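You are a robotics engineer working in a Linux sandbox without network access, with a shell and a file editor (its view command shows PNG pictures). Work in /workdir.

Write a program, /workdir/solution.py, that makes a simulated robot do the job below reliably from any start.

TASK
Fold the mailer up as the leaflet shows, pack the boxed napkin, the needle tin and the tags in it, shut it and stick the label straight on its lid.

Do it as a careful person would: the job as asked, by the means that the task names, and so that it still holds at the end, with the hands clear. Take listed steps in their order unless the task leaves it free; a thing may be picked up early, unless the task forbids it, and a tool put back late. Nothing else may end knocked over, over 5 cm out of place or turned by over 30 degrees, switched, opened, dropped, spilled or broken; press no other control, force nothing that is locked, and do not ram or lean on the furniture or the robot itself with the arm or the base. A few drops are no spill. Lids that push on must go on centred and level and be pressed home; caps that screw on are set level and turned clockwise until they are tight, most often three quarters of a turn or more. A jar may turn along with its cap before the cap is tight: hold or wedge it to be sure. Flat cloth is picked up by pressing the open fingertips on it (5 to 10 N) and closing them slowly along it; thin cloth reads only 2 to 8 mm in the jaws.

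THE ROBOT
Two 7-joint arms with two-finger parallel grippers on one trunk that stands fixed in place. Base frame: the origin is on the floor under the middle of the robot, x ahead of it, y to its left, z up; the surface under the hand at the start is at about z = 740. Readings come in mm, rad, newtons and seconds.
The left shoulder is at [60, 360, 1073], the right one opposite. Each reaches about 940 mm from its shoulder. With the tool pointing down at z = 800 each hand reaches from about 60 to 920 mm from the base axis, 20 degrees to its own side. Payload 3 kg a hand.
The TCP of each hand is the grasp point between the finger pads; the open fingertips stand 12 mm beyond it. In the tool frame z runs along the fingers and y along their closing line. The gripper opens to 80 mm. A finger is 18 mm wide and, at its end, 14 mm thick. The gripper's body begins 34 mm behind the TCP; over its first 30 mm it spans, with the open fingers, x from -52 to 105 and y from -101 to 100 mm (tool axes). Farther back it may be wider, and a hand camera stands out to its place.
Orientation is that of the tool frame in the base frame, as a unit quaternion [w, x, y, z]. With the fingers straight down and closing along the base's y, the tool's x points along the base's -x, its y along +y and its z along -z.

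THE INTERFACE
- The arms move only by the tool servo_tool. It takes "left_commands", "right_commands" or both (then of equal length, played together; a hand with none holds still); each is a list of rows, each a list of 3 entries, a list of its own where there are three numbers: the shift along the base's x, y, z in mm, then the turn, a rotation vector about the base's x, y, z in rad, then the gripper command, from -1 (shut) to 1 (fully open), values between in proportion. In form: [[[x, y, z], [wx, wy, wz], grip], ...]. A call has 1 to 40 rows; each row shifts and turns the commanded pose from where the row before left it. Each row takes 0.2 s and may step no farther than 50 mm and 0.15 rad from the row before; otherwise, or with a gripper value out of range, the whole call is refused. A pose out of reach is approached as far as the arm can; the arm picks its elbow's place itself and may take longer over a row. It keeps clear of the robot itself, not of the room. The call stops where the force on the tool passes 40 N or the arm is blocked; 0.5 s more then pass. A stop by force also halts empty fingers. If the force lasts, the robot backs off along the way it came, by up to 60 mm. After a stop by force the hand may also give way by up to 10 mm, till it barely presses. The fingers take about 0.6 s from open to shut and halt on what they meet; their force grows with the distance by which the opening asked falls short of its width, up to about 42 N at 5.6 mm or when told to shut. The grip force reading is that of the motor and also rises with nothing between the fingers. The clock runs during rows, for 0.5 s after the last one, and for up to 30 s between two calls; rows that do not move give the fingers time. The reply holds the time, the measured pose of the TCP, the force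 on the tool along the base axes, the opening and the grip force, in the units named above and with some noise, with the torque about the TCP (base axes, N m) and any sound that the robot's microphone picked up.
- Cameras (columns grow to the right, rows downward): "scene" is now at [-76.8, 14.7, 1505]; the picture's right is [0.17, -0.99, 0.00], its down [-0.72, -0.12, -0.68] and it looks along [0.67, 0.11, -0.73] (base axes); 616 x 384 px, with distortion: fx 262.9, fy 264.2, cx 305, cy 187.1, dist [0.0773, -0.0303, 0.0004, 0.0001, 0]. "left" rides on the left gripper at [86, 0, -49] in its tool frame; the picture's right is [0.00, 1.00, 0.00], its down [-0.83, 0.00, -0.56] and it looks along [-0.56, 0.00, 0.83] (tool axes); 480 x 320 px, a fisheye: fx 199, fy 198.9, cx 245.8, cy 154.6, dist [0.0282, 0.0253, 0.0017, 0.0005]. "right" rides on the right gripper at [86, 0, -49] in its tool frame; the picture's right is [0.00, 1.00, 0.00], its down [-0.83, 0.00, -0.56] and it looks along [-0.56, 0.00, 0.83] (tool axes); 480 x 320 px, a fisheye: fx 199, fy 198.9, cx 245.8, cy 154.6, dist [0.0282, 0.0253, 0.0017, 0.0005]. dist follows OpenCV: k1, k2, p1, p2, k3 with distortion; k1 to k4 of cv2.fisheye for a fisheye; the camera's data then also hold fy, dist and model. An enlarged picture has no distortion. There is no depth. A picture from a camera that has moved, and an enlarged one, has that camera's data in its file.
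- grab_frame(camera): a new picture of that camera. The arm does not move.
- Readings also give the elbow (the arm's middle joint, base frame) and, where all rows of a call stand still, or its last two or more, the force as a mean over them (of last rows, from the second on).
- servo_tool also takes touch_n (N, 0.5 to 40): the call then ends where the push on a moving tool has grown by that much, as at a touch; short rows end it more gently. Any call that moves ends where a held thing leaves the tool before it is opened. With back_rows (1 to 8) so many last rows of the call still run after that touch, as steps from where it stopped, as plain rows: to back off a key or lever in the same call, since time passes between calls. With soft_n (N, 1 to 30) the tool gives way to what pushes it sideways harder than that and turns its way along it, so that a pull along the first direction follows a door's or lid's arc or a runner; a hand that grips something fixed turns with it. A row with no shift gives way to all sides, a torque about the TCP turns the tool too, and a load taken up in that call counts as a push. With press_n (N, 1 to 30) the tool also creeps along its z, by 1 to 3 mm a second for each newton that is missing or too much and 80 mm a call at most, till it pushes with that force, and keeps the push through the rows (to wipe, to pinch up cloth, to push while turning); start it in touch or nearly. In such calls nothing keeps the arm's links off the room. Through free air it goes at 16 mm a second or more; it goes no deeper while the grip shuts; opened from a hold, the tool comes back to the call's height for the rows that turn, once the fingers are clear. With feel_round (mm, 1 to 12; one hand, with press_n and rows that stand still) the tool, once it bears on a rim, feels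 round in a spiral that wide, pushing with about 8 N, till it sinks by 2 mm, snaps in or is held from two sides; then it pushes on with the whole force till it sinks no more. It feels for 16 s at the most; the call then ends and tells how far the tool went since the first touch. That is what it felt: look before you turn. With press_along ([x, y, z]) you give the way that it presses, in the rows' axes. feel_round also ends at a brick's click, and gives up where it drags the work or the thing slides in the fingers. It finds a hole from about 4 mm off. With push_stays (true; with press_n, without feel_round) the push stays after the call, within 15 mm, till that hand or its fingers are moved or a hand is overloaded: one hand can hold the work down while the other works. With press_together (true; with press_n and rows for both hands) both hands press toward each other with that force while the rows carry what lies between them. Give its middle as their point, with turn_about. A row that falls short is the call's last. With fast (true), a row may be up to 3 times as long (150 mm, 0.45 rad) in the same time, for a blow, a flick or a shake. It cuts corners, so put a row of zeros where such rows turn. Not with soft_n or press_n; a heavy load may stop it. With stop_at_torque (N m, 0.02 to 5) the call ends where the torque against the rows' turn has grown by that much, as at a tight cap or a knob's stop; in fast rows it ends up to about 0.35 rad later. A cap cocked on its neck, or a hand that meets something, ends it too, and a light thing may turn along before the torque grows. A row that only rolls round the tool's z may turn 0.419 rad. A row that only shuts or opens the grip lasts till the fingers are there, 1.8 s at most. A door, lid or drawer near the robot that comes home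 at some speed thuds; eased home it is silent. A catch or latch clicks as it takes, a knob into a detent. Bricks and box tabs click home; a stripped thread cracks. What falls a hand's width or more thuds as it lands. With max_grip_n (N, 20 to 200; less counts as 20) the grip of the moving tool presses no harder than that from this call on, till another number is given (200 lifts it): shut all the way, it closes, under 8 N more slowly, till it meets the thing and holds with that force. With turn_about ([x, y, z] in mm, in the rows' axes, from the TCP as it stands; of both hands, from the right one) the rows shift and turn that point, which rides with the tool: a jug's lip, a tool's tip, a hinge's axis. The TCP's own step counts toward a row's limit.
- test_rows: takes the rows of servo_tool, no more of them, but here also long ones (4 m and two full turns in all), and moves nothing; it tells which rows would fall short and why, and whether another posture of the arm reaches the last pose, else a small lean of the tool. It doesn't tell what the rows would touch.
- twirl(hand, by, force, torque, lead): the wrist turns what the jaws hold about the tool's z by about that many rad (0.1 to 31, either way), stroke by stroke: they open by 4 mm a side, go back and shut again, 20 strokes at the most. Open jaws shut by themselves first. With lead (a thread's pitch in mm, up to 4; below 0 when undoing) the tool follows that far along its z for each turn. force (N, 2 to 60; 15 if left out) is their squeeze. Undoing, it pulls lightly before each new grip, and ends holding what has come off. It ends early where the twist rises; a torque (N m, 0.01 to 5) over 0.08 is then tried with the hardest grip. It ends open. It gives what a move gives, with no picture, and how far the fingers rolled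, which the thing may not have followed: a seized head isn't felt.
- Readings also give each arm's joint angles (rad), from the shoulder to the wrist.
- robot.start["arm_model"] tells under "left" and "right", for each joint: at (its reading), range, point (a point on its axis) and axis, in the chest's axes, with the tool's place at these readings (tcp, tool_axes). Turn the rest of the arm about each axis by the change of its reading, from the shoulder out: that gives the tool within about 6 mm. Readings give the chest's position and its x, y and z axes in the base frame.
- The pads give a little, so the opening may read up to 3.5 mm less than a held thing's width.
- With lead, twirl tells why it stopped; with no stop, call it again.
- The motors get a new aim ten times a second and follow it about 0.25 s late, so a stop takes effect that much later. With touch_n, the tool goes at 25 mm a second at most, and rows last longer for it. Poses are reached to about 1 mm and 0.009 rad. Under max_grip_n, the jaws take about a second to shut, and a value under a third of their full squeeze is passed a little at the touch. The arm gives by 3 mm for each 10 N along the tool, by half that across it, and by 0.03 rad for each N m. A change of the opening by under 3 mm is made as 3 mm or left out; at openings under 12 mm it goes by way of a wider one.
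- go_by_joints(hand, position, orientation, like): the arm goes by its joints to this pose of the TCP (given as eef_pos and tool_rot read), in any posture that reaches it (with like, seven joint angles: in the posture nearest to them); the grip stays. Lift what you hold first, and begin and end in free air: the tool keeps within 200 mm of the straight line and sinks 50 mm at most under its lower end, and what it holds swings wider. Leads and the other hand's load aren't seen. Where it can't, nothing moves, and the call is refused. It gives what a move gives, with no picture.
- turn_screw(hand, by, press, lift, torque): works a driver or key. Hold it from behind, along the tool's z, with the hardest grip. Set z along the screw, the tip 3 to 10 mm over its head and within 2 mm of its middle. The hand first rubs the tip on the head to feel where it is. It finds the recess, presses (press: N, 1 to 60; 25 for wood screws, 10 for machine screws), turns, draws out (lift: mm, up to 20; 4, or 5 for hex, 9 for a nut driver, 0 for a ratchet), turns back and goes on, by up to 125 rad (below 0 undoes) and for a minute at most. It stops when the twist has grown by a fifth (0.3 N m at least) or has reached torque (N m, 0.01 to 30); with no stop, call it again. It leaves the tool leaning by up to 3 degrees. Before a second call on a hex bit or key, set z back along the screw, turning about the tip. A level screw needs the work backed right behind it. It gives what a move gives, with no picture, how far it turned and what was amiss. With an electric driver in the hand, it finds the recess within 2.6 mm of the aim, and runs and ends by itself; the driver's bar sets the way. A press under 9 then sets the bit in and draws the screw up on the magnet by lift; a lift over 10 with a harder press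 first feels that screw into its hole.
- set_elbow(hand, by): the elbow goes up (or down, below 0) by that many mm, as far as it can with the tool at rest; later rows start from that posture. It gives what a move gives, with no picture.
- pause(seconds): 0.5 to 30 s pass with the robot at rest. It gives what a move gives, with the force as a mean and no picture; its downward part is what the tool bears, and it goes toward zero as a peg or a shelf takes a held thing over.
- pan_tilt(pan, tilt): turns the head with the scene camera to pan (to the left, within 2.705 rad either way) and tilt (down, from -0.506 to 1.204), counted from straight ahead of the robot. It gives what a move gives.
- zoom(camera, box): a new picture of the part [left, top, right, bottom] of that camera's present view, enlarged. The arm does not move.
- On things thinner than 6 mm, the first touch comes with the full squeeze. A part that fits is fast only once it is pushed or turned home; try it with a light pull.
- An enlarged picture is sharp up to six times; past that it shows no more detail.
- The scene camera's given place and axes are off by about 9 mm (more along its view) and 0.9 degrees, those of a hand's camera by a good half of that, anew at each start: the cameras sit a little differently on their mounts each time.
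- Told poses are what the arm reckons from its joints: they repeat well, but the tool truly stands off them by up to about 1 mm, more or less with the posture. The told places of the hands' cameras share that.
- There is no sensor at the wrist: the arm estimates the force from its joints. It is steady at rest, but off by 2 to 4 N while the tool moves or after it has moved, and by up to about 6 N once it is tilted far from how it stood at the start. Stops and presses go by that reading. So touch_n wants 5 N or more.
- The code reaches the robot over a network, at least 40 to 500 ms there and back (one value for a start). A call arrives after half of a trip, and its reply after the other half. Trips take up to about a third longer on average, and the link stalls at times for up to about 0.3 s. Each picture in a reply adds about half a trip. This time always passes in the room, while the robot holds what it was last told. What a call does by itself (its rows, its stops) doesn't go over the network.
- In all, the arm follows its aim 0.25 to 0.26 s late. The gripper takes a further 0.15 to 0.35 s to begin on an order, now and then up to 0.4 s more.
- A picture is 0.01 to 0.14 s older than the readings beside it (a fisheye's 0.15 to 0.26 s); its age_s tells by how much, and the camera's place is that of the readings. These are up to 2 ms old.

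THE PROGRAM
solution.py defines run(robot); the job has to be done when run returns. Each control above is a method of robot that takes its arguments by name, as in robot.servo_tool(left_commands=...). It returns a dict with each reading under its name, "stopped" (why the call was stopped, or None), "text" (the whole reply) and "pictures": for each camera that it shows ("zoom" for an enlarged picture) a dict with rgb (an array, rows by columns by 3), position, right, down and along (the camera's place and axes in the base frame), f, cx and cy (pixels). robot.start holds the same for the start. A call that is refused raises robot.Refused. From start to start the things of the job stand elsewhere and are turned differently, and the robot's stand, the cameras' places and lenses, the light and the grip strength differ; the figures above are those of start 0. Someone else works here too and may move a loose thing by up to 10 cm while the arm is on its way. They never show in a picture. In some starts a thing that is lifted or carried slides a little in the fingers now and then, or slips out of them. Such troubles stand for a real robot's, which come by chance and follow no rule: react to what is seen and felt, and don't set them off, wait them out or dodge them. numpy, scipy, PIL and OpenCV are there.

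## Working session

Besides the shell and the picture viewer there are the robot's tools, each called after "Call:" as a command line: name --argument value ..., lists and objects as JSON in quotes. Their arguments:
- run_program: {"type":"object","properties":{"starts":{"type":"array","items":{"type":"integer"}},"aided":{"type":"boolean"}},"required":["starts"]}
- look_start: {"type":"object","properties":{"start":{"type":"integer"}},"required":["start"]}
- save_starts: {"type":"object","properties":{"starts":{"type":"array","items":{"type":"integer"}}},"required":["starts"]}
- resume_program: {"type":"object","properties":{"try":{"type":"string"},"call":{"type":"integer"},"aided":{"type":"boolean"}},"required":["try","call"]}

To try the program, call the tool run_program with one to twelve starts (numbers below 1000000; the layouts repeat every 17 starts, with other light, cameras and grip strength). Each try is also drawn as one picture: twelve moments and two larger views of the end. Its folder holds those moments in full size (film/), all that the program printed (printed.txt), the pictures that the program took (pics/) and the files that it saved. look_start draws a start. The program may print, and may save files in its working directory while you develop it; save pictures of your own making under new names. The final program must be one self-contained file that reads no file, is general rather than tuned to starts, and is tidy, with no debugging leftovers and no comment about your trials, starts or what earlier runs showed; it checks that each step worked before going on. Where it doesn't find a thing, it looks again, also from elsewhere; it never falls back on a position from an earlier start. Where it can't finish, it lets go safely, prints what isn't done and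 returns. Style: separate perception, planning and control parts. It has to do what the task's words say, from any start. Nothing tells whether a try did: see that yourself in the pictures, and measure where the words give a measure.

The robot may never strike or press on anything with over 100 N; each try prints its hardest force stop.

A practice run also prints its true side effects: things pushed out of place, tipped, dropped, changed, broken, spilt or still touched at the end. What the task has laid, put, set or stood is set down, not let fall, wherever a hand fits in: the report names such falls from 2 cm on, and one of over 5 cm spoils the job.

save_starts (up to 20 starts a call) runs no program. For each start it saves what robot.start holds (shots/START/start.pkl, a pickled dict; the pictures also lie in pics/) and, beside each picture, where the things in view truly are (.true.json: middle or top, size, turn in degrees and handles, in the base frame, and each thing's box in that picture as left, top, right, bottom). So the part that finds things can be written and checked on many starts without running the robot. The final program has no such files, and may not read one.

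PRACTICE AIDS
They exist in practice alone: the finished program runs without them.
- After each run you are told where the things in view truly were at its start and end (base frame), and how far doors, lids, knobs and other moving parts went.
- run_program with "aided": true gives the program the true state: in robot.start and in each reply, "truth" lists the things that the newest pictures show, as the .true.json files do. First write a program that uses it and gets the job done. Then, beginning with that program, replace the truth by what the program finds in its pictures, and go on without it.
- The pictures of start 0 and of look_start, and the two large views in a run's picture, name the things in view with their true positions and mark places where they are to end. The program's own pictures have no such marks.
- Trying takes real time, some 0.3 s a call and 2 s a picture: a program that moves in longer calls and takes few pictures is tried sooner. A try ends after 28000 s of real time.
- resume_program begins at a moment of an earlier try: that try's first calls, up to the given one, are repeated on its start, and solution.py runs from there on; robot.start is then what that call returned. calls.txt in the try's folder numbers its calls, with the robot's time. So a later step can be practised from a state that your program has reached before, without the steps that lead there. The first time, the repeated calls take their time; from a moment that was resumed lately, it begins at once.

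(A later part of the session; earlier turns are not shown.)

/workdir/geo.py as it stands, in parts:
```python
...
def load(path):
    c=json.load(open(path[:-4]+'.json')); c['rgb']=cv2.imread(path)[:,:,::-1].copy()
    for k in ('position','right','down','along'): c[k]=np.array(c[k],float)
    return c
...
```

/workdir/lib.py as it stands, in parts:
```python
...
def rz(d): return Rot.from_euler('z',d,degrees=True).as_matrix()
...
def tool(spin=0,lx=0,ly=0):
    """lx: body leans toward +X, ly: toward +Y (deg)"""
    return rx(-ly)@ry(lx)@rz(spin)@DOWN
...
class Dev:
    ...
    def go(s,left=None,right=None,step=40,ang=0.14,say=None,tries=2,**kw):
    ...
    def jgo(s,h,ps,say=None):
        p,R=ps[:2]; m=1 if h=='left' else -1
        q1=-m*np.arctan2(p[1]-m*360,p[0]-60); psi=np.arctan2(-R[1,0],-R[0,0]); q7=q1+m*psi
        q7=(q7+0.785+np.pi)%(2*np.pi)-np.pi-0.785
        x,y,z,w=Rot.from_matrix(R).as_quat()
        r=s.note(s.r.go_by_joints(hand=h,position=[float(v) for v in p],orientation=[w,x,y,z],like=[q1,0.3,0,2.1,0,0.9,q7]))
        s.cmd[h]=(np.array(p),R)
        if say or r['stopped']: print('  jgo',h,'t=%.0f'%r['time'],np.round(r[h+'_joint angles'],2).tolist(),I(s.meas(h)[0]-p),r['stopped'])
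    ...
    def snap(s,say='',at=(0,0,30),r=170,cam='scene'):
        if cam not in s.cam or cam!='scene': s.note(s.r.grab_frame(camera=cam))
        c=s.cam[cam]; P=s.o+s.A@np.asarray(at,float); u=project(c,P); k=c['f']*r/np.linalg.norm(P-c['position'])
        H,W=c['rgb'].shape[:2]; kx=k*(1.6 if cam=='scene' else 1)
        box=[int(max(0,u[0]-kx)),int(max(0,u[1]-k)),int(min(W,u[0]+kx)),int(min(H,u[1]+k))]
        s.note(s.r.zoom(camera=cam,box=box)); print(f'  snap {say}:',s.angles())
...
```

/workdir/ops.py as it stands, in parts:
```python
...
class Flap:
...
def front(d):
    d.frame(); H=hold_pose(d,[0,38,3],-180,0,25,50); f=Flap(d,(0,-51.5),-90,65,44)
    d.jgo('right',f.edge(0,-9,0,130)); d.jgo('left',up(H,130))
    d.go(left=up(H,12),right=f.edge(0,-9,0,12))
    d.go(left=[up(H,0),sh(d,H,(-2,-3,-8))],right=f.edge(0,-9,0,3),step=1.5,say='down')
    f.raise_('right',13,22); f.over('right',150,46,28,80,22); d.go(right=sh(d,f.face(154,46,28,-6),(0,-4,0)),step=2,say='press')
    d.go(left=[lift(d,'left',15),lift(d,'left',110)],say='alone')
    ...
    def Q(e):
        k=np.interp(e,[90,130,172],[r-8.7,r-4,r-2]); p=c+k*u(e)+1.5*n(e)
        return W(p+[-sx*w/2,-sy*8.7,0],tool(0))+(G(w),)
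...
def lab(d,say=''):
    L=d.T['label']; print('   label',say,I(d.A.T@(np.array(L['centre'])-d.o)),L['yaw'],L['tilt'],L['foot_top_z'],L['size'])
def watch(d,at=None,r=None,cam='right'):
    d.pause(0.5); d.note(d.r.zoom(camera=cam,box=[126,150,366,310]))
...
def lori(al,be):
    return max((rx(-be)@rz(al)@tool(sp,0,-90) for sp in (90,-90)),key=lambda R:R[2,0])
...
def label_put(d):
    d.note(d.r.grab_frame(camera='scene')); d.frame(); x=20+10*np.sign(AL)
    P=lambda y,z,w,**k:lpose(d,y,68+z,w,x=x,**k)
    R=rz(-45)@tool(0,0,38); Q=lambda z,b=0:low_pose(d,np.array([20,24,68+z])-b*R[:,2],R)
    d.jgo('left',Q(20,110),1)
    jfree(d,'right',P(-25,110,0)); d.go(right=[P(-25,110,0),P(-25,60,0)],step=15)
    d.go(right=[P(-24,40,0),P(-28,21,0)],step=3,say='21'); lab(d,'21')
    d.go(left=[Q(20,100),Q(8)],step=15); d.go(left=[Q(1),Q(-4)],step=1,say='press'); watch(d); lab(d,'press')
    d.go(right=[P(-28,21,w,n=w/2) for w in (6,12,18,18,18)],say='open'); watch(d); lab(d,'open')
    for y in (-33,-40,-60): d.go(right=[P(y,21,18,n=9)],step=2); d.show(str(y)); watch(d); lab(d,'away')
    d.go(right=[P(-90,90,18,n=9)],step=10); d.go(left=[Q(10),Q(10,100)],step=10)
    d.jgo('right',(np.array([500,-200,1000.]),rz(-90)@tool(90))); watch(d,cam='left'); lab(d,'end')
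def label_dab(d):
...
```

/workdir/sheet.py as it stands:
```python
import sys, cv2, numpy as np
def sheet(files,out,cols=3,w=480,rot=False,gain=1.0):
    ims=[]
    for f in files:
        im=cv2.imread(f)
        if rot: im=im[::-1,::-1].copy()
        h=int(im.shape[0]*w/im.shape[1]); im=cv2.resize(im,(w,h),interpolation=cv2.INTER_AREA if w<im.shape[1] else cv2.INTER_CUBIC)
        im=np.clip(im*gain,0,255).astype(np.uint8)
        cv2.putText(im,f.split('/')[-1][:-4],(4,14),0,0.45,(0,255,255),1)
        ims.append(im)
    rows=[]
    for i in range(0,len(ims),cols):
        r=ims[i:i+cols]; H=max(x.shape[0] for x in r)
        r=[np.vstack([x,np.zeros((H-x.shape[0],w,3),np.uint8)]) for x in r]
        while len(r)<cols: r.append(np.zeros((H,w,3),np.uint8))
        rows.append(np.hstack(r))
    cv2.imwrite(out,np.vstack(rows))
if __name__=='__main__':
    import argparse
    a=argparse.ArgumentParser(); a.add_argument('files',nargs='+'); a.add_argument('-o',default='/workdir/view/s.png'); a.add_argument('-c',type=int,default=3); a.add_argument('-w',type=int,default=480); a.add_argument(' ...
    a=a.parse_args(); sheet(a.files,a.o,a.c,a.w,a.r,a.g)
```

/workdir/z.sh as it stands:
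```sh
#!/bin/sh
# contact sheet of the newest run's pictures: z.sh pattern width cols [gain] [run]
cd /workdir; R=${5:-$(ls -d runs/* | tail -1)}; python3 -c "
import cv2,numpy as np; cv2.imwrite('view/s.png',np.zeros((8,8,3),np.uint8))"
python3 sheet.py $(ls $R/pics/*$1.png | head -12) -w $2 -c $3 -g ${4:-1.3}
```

Call:
resume_program --try "077_start13" --call 342 --aided true

```text
start 13: the program crashed; ended at 932 s after 3 calls; force stops 0; side effects: om label is still touched; picture: runs/078_start13/film.png
truly, at the start (base frame, mm): mailer middle [556.0, 215.0, 741.0], turned -70.0 degrees; boxed napkin middle [547.0, -271.0, 754.0], turned -108.0 degrees; mailer inside top [559.0, 216.0, 743.0], turned -70.0 degrees; needle tin middle [488.0, -198.0, 754.0], turned -115.0 degrees; tags middle [455.0, -288.0, 754.0], turned -106.0 degrees; label middle [636.0, -304.0, 821.0], turned -110.0 degrees; label feeder middle [679.0, -319.0, 783.0], turned -110.0 degrees; mailer back wall middle [635.0, 243.0, 741.0], turned to -0.0 degrees (shut 90.0, open 0.0); order board middle [589.0, -286.0, 743.0], turned -110.0 degrees; mailer right outer wall middle [596.0, 101.0, 741.0], turned to -0.0 degrees (shut 90.0, open 0.0); mailer front wall middle [477.0, 186.0, 741.0], turned to 0.0 degrees (shut 90.0, open 0.0); mailer right back ear middle [669.0, 141.0, 741.0], turned to 0.0 degrees (shut 90.0, open 0.0); mailer right front ear middle [514.0, 86.0, 741.0], turned to -0.0 degrees (shut 90.0, open 0.0); mailer right wall top middle [608.0, 67.0, 741.0], turned to -0.0 degrees (shut 90.0, open 0.0); mailer right inner wall middle [620.0, 34.0, 741.0], turned to -0.0 degrees (shut 90.0, open 0.0); mailer left outer wall middle [515.0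, 329.0, 741.0], turned to -0.0 degrees (shut 90.0, open 0.0)
truly, at the end (base frame, mm): mailer middle [542.0, 200.0, 741.0], turned -90.0 degrees; label middle [638.0, -305.0, 891.0], turned -109.0 degrees; mailer right wall top middle [542.0, 115.0, 807.0], turned to 77.2 degrees (shut 90.0, open 0.0); label feeder middle [678.0, -319.0, 783.0], turned -110.0 degrees; mailer lid middle [543.0, 200.0, 806.0], turned to 90.5 degrees (shut 90.0, open 0.0); mailer right inner wall middle [542.0, 118.0, 776.0], turned to 102.0 degrees (shut 90.0, open 0.0); mailer back wall middle [593.0, 200.0, 774.0], turned to 90.3 degrees (shut 90.0, open 0.0); mailer right outer wall middle [542.0, 111.0, 774.0], turned to 89.7 degrees (shut 90.0, open 0.0); order board middle [589.0, -286.0, 743.0], turned -110.0 degrees; mailer tuck flap middle [493.0, 200.0, 776.0], turned to 89.1 degrees (shut 90.0, open 0.0); mailer left wall top middle [541.0, 285.0, 806.0], turned to 90.9 degrees (shut 90.0, open 0.0); mailer front wall middle [490.0, 200.0, 774.0], turned to 89.6 degrees (shut 90.0, open 0.0); mailer left lid wing middle [543.0, 277.0, 782.0], turned to 89.2 degrees (shut 90.0, open 0.0); mailer left inner wall middle [541.0, 281.0, 775.0], turned to 88.5 degrees (shut 90.0, open 0.0); mailer left outer wall middle [541.0, 288.0, 774.0], turned to 89.6 degrees (shut 90.0, open 0.0); mailer left front ear middle [512.0, 285.0, 773.0], turned to 89.4 degrees (shut 90.0, open 0.0)
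truly, parts that move: mailer back wall turns from 90 (shut) to 0 (open) degrees: -0 at the start, -0 to 90.3 on the way, 90.3 at the end; mailer right outer wall turns from 90 (shut) to 0 (open) degrees: -0 at the start, -0 to 90.2 on the way, 89.7 at the end; mailer front wall turns from 90 (shut) to 0 (open) degrees: 0 at the start, 0 to 89.6 on the way, 89.6 at the end; mailer right back ear turns from 90 (shut) to 0 (open) degrees: 0 at the start, 0 to 0 on the way, 0 at the end; mailer right front ear turns from 90 (shut) to 0 (open) degrees: -0 at the start, -0 to -0 on the way, -0 at the end; mailer right wall top turns from 90 (shut) to 0 (open) degrees: -0 at the start, -0 to 77.2 on the way, 77.2 at the end; mailer right inner wall turns from 90 (shut) to 0 (open) degrees: -0 at the start, -0 to 102 on the way, 102 at the end; mailer left outer wall turns from 90 (shut) to 0 (open) degrees: -0 at the start, -0 to 89.6 on the way, 89.6 at the end
  jgo left t=932 [0.73, 0.75, -0.38, 1.35, 0.0, 1.69, -0.41] (0,-1,0) None
Traceback (most recent call last):
  File "solution.py", line 4, in run
    run_stages(robot,[('press',None),('lpick',label_pick),('lput',label_put),('dab',label_dab)])
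    ~~~~~~~~~~^^^^^^^^^^^^^^^^^^^^^^^^^^^^^^^^^^^^^^^^^^^^^^^^^^^^^^^^^^^^^^^^^^^^^^^^^^^^^^^^^^
  File "/workdir/ops.py", line 40, in run_stages
    f(d); d.mark(n)
    ~^^^
  File "/workdir/ops.py", line 347, in label_put
    jfree(d,'right',P(-25,110,0)); d.go(right=[P(-25,110,0),P(-25,60,0)],step=15)
    ~~~~~^^^^^^^^^^^^^^^^^^^^^^^^
  File "/workdir/ops.py", line 297, in jfree
    r=d.note(d.r.go_by_joints(hand=h,position=[float(v) for v in p],orientation=[w,x,y,z])); d.cmd[h]=(np.array(p),R)
             ~~~~~~~~~~~~~~~~^^^^^^^^^^^^^^^^^^^^^^^^^^^^^^^^^^^^^^^^^^^^^^^^^^^^^^^^^^^^^
Refused: it found no way there; nothing moved
```

```bash
cd /workdir; ./z.sh zoom 360 4 1.3
```

```text
ls: cannot access 'runs/078_start13/pics/*zoom.png': No such file or directory
usage: sheet.py [-h] [-o O] [-c C] [-w W] [-r] [-g G] files [files ...]
sheet.py: error: the following arguments are required: files
```

View /workdir/view/s.png

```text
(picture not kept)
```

```bash
cd /workdir; python3 - <<'EOF'
s=open('ops.py').read()
s=s.replace("    d.jgo('left',Q(20,110),1)\n","").replace("    d.go(left=[Q(20,100),Q(8)],step=15);","    d.jgo('left',Q(20,110),1); d.go(left=[Q(20,100),Q(8)],step=15);")
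s=s.replace("d.go(right=[P(-90,90,18,n=9)],step=10); d.go(left=[Q(10),Q(10,100)],step=10)","d.go(left=[Q(10),Q(10,100)],step=10); d.go(right=[P(-100,90,18,n=9)],step=10); d.jgo('left',(np.array([520,420,1000.]),rz(-90)@tool(0)))").replace("watch(d,cam='left'); lab(d,'end')","d.snap(at=(0,0,68),r=80); lab(d,'end')")
open('ops.py','w').write(s)
EOF
```

```text
(no output)
```

Call:
resume_program --try "077_start13" --call 342 --aided true

```text
start 13: the program ran to its end; ended at 1044 s after 67 calls; force stops 0; side effects: none; picture: runs/079_start13/film.png
truly, at the start (base frame, mm): mailer middle [556.0, 215.0, 741.0], turned -70.0 degrees; boxed napkin middle [547.0, -271.0, 754.0], turned -108.0 degrees; mailer inside top [559.0, 216.0, 743.0], turned -70.0 degrees; needle tin middle [488.0, -198.0, 754.0], turned -115.0 degrees; tags middle [455.0, -288.0, 754.0], turned -106.0 degrees; label middle [636.0, -304.0, 821.0], turned -110.0 degrees; label feeder middle [679.0, -319.0, 783.0], turned -110.0 degrees; mailer back wall middle [635.0, 243.0, 741.0], turned to -0.0 degrees (shut 90.0, open 0.0); order board middle [589.0, -286.0, 743.0], turned -110.0 degrees; mailer right outer wall middle [596.0, 101.0, 741.0], turned to -0.0 degrees (shut 90.0, open 0.0); mailer front wall middle [477.0, 186.0, 741.0], turned to 0.0 degrees (shut 90.0, open 0.0); mailer right back ear middle [669.0, 141.0, 741.0], turned to 0.0 degrees (shut 90.0, open 0.0); mailer right front ear middle [514.0, 86.0, 741.0], turned to -0.0 degrees (shut 90.0, open 0.0); mailer right wall top middle [608.0, 67.0, 741.0], turned to -0.0 degrees (shut 90.0, open 0.0); mailer right inner wall middle [620.0, 34.0, 741.0], turned to -0.0 degrees (shut 90.0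, open 0.0); mailer left outer wall middle [515.0, 329.0, 741.0], turned to -0.0 degrees (shut 90.0, open 0.0)
truly, at the end (base frame, mm): mailer middle [542.0, 199.0, 741.0], turned -90.0 degrees; label middle [536.0, 181.0, 806.0], turned -91.0 degrees; mailer left wall top middle [542.0, 284.0, 806.0], turned to 90.5 degrees (shut 90.0, open 0.0); mailer left lid wing middle [543.0, 277.0, 780.0], turned to 89.2 degrees (shut 90.0, open 0.0); mailer left outer wall middle [542.0, 288.0, 774.0], turned to 89.6 degrees (shut 90.0, open 0.0); mailer left inner wall middle [542.0, 281.0, 775.0], turned to 88.9 degrees (shut 90.0, open 0.0); order board middle [589.0, -286.0, 743.0], turned -110.0 degrees; mailer lid middle [543.0, 199.0, 804.0], turned to 91.5 degrees (shut 90.0, open 0.0); label feeder middle [678.0, -319.0, 783.0], turned -110.0 degrees; mailer back wall middle [593.0, 200.0, 774.0], turned to 91.1 degrees (shut 90.0, open 0.0); mailer front wall middle [490.0, 199.0, 774.0], turned to 89.2 degrees (shut 90.0, open 0.0); mailer tuck flap middle [493.0, 199.0, 773.0], turned to 88.1 degrees (shut 90.0, open 0.0); mailer right wall top middle [543.0, 114.0, 807.0], turned to 76.7 degrees (shut 90.0, open 0.0); mailer right lid wing middle [544.0, 125.0, 781.0], turned to 96.7 degrees (shut 90.0, open 0.0); mailer right inner wall middle [543.0, 118.0, 776.0], turned to 102.5 degrees (shut 90.0, open 0.0); mailer right front ear middle [514.0, 114.0, 773.0], turned to 89.5 degrees (shut 90.0, open 0.0)
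truly, parts that move: mailer back wall turns from 90 (shut) to 0 (open) degrees: -0 at the start, -0 to 91.2 on the way, 91.1 at the end; mailer right outer wall turns from 90 (shut) to 0 (open) degrees: -0 at the start, -0 to 89.7 on the way, 89.7 at the end; mailer front wall turns from 90 (shut) to 0 (open) degrees: 0 at the start, 0 to 89.7 on the way, 89.2 at the end; mailer right back ear turns from 90 (shut) to 0 (open) degrees: 0 at the start, 0 to 0 on the way, 0 at the end; mailer right front ear turns from 90 (shut) to 0 (open) degrees: -0 at the start, -0 to 89.8 on the way, 89.5 at the end; mailer right wall top turns from 90 (shut) to 0 (open) degrees: -0 at the start, -0 to 77.2 on the way, 76.7 at the end; mailer right inner wall turns from 90 (shut) to 0 (open) degrees: -0 at the start, -0 to 102.5 on the way, 102.5 at the end; mailer left outer wall turns from 90 (shut) to 0 (open) degrees: -0 at the start, -0 to 89.6 on the way, 89.6 at the end
  jfree right [1.38, 1.15, -0.51, 0.93, -0.52, 1.62, -0.04] None
21       t=937 | r lag(1,0,0) F(-1,-1,0) w0 | 
   label 21 (21,0,81) -89.0 18 [808.0, 835.0] [50.0, 75.0, 0.0]
  jgo left t=940 [0.73, 0.76, -0.37, 1.35, 0.0, 1.69, -0.41] (0,-1,0) None
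press    t=946 | l lag(2,1,5) F(5,2,10) w0 | 
   label press (20,-3,79) -89.0 16 [807.0, 831.0] [50.0, 75.0, 0.0]
open     t=950 | r lag(-3,-4,0) F(-5,-7,-4) w18 | 
   label open (19,-3,80) -91.0 25 [806.0, 833.0] [50.0, 75.0, 0.0]
-33      t=954 | l lag(2,1,4) F(6,2,9) w0 | r lag(-2,-3,1) F(-6,-4,-2) w18 | 
   label away (19,-3,79) -91.0 24 [806.0, 832.0] [50.0, 75.0, 0.0]
-40      t=958 | l lag(2,1,4) F(5,1,9) w0 | r lag(0,-1,1) F(-3,-2,-1) w18 | 
   label away (19,-4,78) -91.0 20 [806.0, 829.0] [50.0, 75.0, 0.0]
-60      t=962 | l lag(2,1,4) F(4,0,9) w0 | r lag(0,0,0) F(-1,-2,0) w18 | 
   label away (18,-7,67) -91.0 2 [806.0, 808.0] [50.0, 75.0, 0.0]
  snap : B=91 F=90 Lid=92 Tuck=88 lI=89 lO=90 lT=91 lW=89 lfe=90 rI=102 rT=77 rW=97 M(0,-2,1) y-90 t0
   label end (18,-7,66) -91.0 2 [804.0, 808.0] [50.0, 75.0, 0.0]
== mark lput t=978.3 
dab      t=987 | l lag(0,0,5) F(-1,-4,12) w0 | 
dab      t=998 | l lag(1,0,5) F(-1,-2,10) w0 | 
dab      t=1008 | l lag(0,0,4) F(-1,-3,10) w0 | 
dab      t=1018 | l lag(0,0,3) F(0,-3,6) w0 | 
dab      t=1029 | l lag(0,0,2) F(1,-1,4) w0 | 
  look : B=91 F=89 Lid=92 Tuck=88 lI=89 lO=90 lT=90 lW=89 lfe=89 rI=102 rO=90 rT=77 rW=97 rfe=90 M(1,0,1) y-90 t0
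   label end (19,-6,66) -91.0 3 [804.0, 808.0] [50.0, 75.0, 0.0]
  snap : B=91 F=89 Lid=92 Tuck=88 lI=89 lO=90 lT=90 lW=89 rI=102 rO=90 rT=77 rW=97 rfe=90 M(1,0,1) y-90 t0
  snap : B=91 F=89 Lid=92 Tuck=88 lI=89 lO=90 lT=90 lW=89 lfe=89 rI=102 rT=77 rW=97 M(1,0,1) y-90 t0
== mark dab t=1043.0 
  snap : B=91 F=89 Lid=92 Tuck=88 lI=89 lO=90 lT=90 lW=89 rI=102 rT=77 rW=97 rfe=90 M(1,0,1) y-90 t0
```

```bash
cd /workdir; ./z.sh zoom 360 4 1.3
```

```text
(no output)
```

View /workdir/view/s.png

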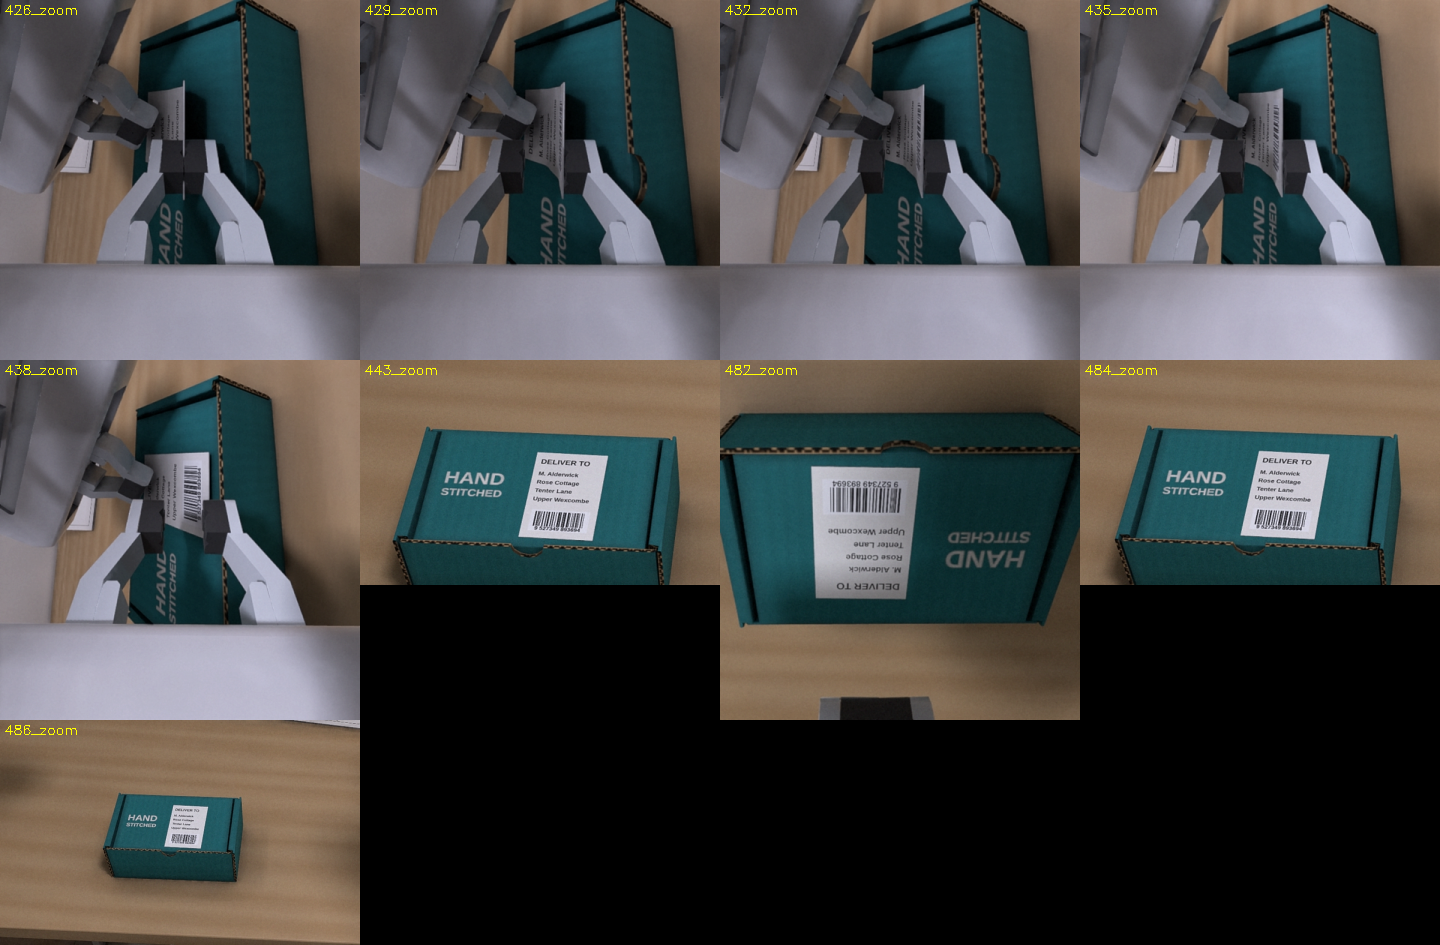

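```bash
cd /workdir
python3 - <<'EOF'
import cv2,numpy as np
ims=[cv2.resize(cv2.imread(f'/workdir/shots/{s}/pics/000_scene.png')[60:330,100:540],(293,180),interpolation=cv2.INTER_AREA) for s in range(17)]
for i,m in enumerate(ims): cv2.putText(m,str(i),(3,14),0,0.5,(0,255,255),1)
ims+=[ims[0]*0]*3
cv2.imwrite('/workdir/view/s.png',np.vstack([np.hstack(ims[i:i+5]) for i in range(0,20,5)]))
import pickle
st=pickle.load(open('/workdir/shots/3/start.pkl','rb')); print([k for k in st]); print(st['arm_model']); print({k:v for k,v in st['pictures']['left'].items() if k!='rgb'})
for s in range(17):
    st=pickle.load(open(f'/workdir/shots/{s}/start.pkl','rb')); print(s,st['chest position'],np.round(st['left_eef_pos']),np.round(st['right_eef_pos']),st['head pan, tilt'],np.round(st['pictures']['scene']['position']))
EOF
nproc
```

```text
['stopped', 'text', 'time', 'left_eef_pos', 'left_tool_rot', 'left_ft_force', 'left_wrist_torque', 'left_grip_width', 'left_finger_force', 'left_joint angles', 'left_elbow', 'right_eef_pos', 'right_tool_rot', 'right_ft_force', 'right_wrist_torque', 'right_grip_width', 'right_finger_force', 'right_joint angles', 'right_elbow', 'chest position', 'chest axes', 'head pan, tilt', 'pictures', 'arm_model']
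{'left': {'at': [0.5051, -0.08762, 0.08552, 2.27155, 0.00908, 0.95644, 0.58503], 'range': [[-2.86234, 2.86234], [-1.72788, 1.72788], [-2.86234, 2.86234], [0.10472, 3.03687], [-2.86234, 2.86234], [-0.57596, 3.12414], [-3.64774, 2.07694]], 'point': [[60.0, 360.0, 0.0], [60.0, 360.0, 0.0], [35.8, 373.4, 314.8], [104.0, 327.6, 322.0], [405.0, 127.3, 168.4], [405.0, 127.3, 168.4], [478.4, 78.7, 61.5]], 'axis': [[0.0, 0.0, -1.0], [0.4839, 0.8751, 0.0], [0.0766, -0.0424, -0.9962], [0.5566, 0.8307, 0.0075], [-0.6817, 0.4516, 0.5757], [0.5523, 0.8337, 0.0001], [-0.0008, 0.0004, 1.0]], 'slides': [False, False, False, False, False, False, False], 'tcp': [478.5, 78.7, -38.5], 'tool_axes': [[-1.0, 0.0001, -0.0008], [0.0001, 1.0, -0.0004], [0.0008, -0.0004, -1.0]]}, 'right': {'at': [-0.91228, -0.30107, 0.01326, 2.57209, 0.00524, 0.87022, -0.90338], 'range': [[-2.86234, 2.86234], [-1.72788, 1.72788], [-2.86234, 2.86234], [0.10472, 3.03687], [-2.86234, 2.86234], [-0.57596, 3.12414], [-3.64774, 2.07694]], 'point': [[60.0, -360.0, 0.0], [60.0, -360.0, 0.0], [2.7, -285.9, 301.8], [51.7, -347.5, 326.2], [266.9, -619.6, 141.9], [266.9, -619.6, 141.9], [321.4, -688.7, 35.0]], 'axis': [[0.0, 0.0, 1.0], [0.7909, 0.6119, 0.0], [-0.1815, 0.2346, 0.955], [0.7831, 0.6219, -0.004], [0.4736, -0.6005, -0.6443], [0.7852, 0.6192, 0.0001], [0.0003, -0.0003, -1.0]], 'slides': [False, False, False, False, False, False, False], 'tcp': [321.4, -688.7, -65.0], 'tool_axes': [[-1.0, -0.0003, -0.0003], [-0.0003, 1.0, -0.0003], [0.0003, -0.0003, -1.0]]}}
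{'position': array([ 391.9,   79.6, 1083.6]), 'right': array([-1.2e-03,  1.0e+00, -3.0e-04]), 'down': array([0.8269, 0.0012, 0.5624]), 'along': array([ 5.624e-01,  4.000e-04, -8.269e-01]), 'f': 199.0, 'cx': 245.8, 'cy': 154.6, 'fy': 198.9, 'dist': array([0.0282, 0.0253, 0.0017, 0.0005]), 'model': 'fisheye', 'age_s': 0.179}
0 [-0.1, -0.2, 1073.1] [ 584.  358. 1021.] [ 585. -206. 1087.] [0.168, 0.819] [ -77.   15. 1505.]
1 [0.1, -0.1, 1073.0] [ 504.  224. 1088.] [ 640. -138. 1056.] [0.126, 0.895] [ -81.   10. 1498.]
2 [-0.2, 0.0, 1073.0] [ 541.  324. 1050.] [ 615. -225. 1062.] [0.145, 0.829] [ -77.   13. 1504.]
3 [0.0, 0.0, 1072.8] [ 478.   79. 1034.] [ 322. -689. 1008.] [-0.106, 0.789] [ -74.  -10. 1508.]
4 [-0.1, 0.1, 1073.0] [570. 242. 998.] [ 555. -286. 1056.] [0.157, 0.909] [ -82.   13. 1497.]
5 [-0.0, -0.0, 1073.2] [ 502.  280. 1073.] [ 531. -235. 1086.] [-0.016, 0.888] [-8.000e+01 -1.000e+00  1.499e+03]
6 [-0.2, -0.0, 1073.1] [ 497.  256. 1048.] [ 515. -162. 1059.] [0.12, 0.84] [ -77.   10. 1503.]
7 [-0.2, 0.2, 1073.0] [ 637.  274. 1009.] [ 564. -259. 1034.] [-0.016, 0.766] [ -73.   -2. 1510.]
8 [-0.1, 0.2, 1072.8] [ 557.  270. 1023.] [ 607. -252. 1051.] [0.038, 0.791] [ -74.    4. 1508.]
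9 [0.1, -0.1, 1073.0] [ 564.  212. 1063.] [ 516. -200. 1070.] [0.08, 0.764] [ -73.    7. 1510.]
10 [-0.1, -0.1, 1073.1] [571. 154. 988.] [ 491. -339. 1042.] [-0.152, 0.915] [ -82.  -13. 1497.]
11 [0.1, -0.2, 1073.1] [ 480.   75. 1029.] [ 550. -364. 1060.] [-0.223, 0.86] [ -80.  -19. 1501.]
12 [0.0, -0.1, 1073.0] [617. 251. 991.] [ 536. -287. 1009.] [-0.056, 0.873] [ -79.   -5. 1500.]
13 [-0.0, -0.2, 1073.1] [ 577.  184. 1035.] [ 522. -342. 1035.] [0.051, 0.885] [ -80.    4. 1499.]
14 [-0.1, 0.0, 1073.0] [ 448.  278. 1060.] [ 575. -187. 1004.] [0.161, 0.805] [ -76.   14. 1506.]
15 [0.0, -0.0, 1073.0] [ 497.  235. 1045.] [ 610. -231. 1084.] [0.033, 0.883] [ -80.    3. 1499.]
16 [-0.2, 0.0, 1072.9] [437. 305. 987.] [ 534. -136.  986.] [0.129, 0.902] [ -81.   11. 1498.]
2
```

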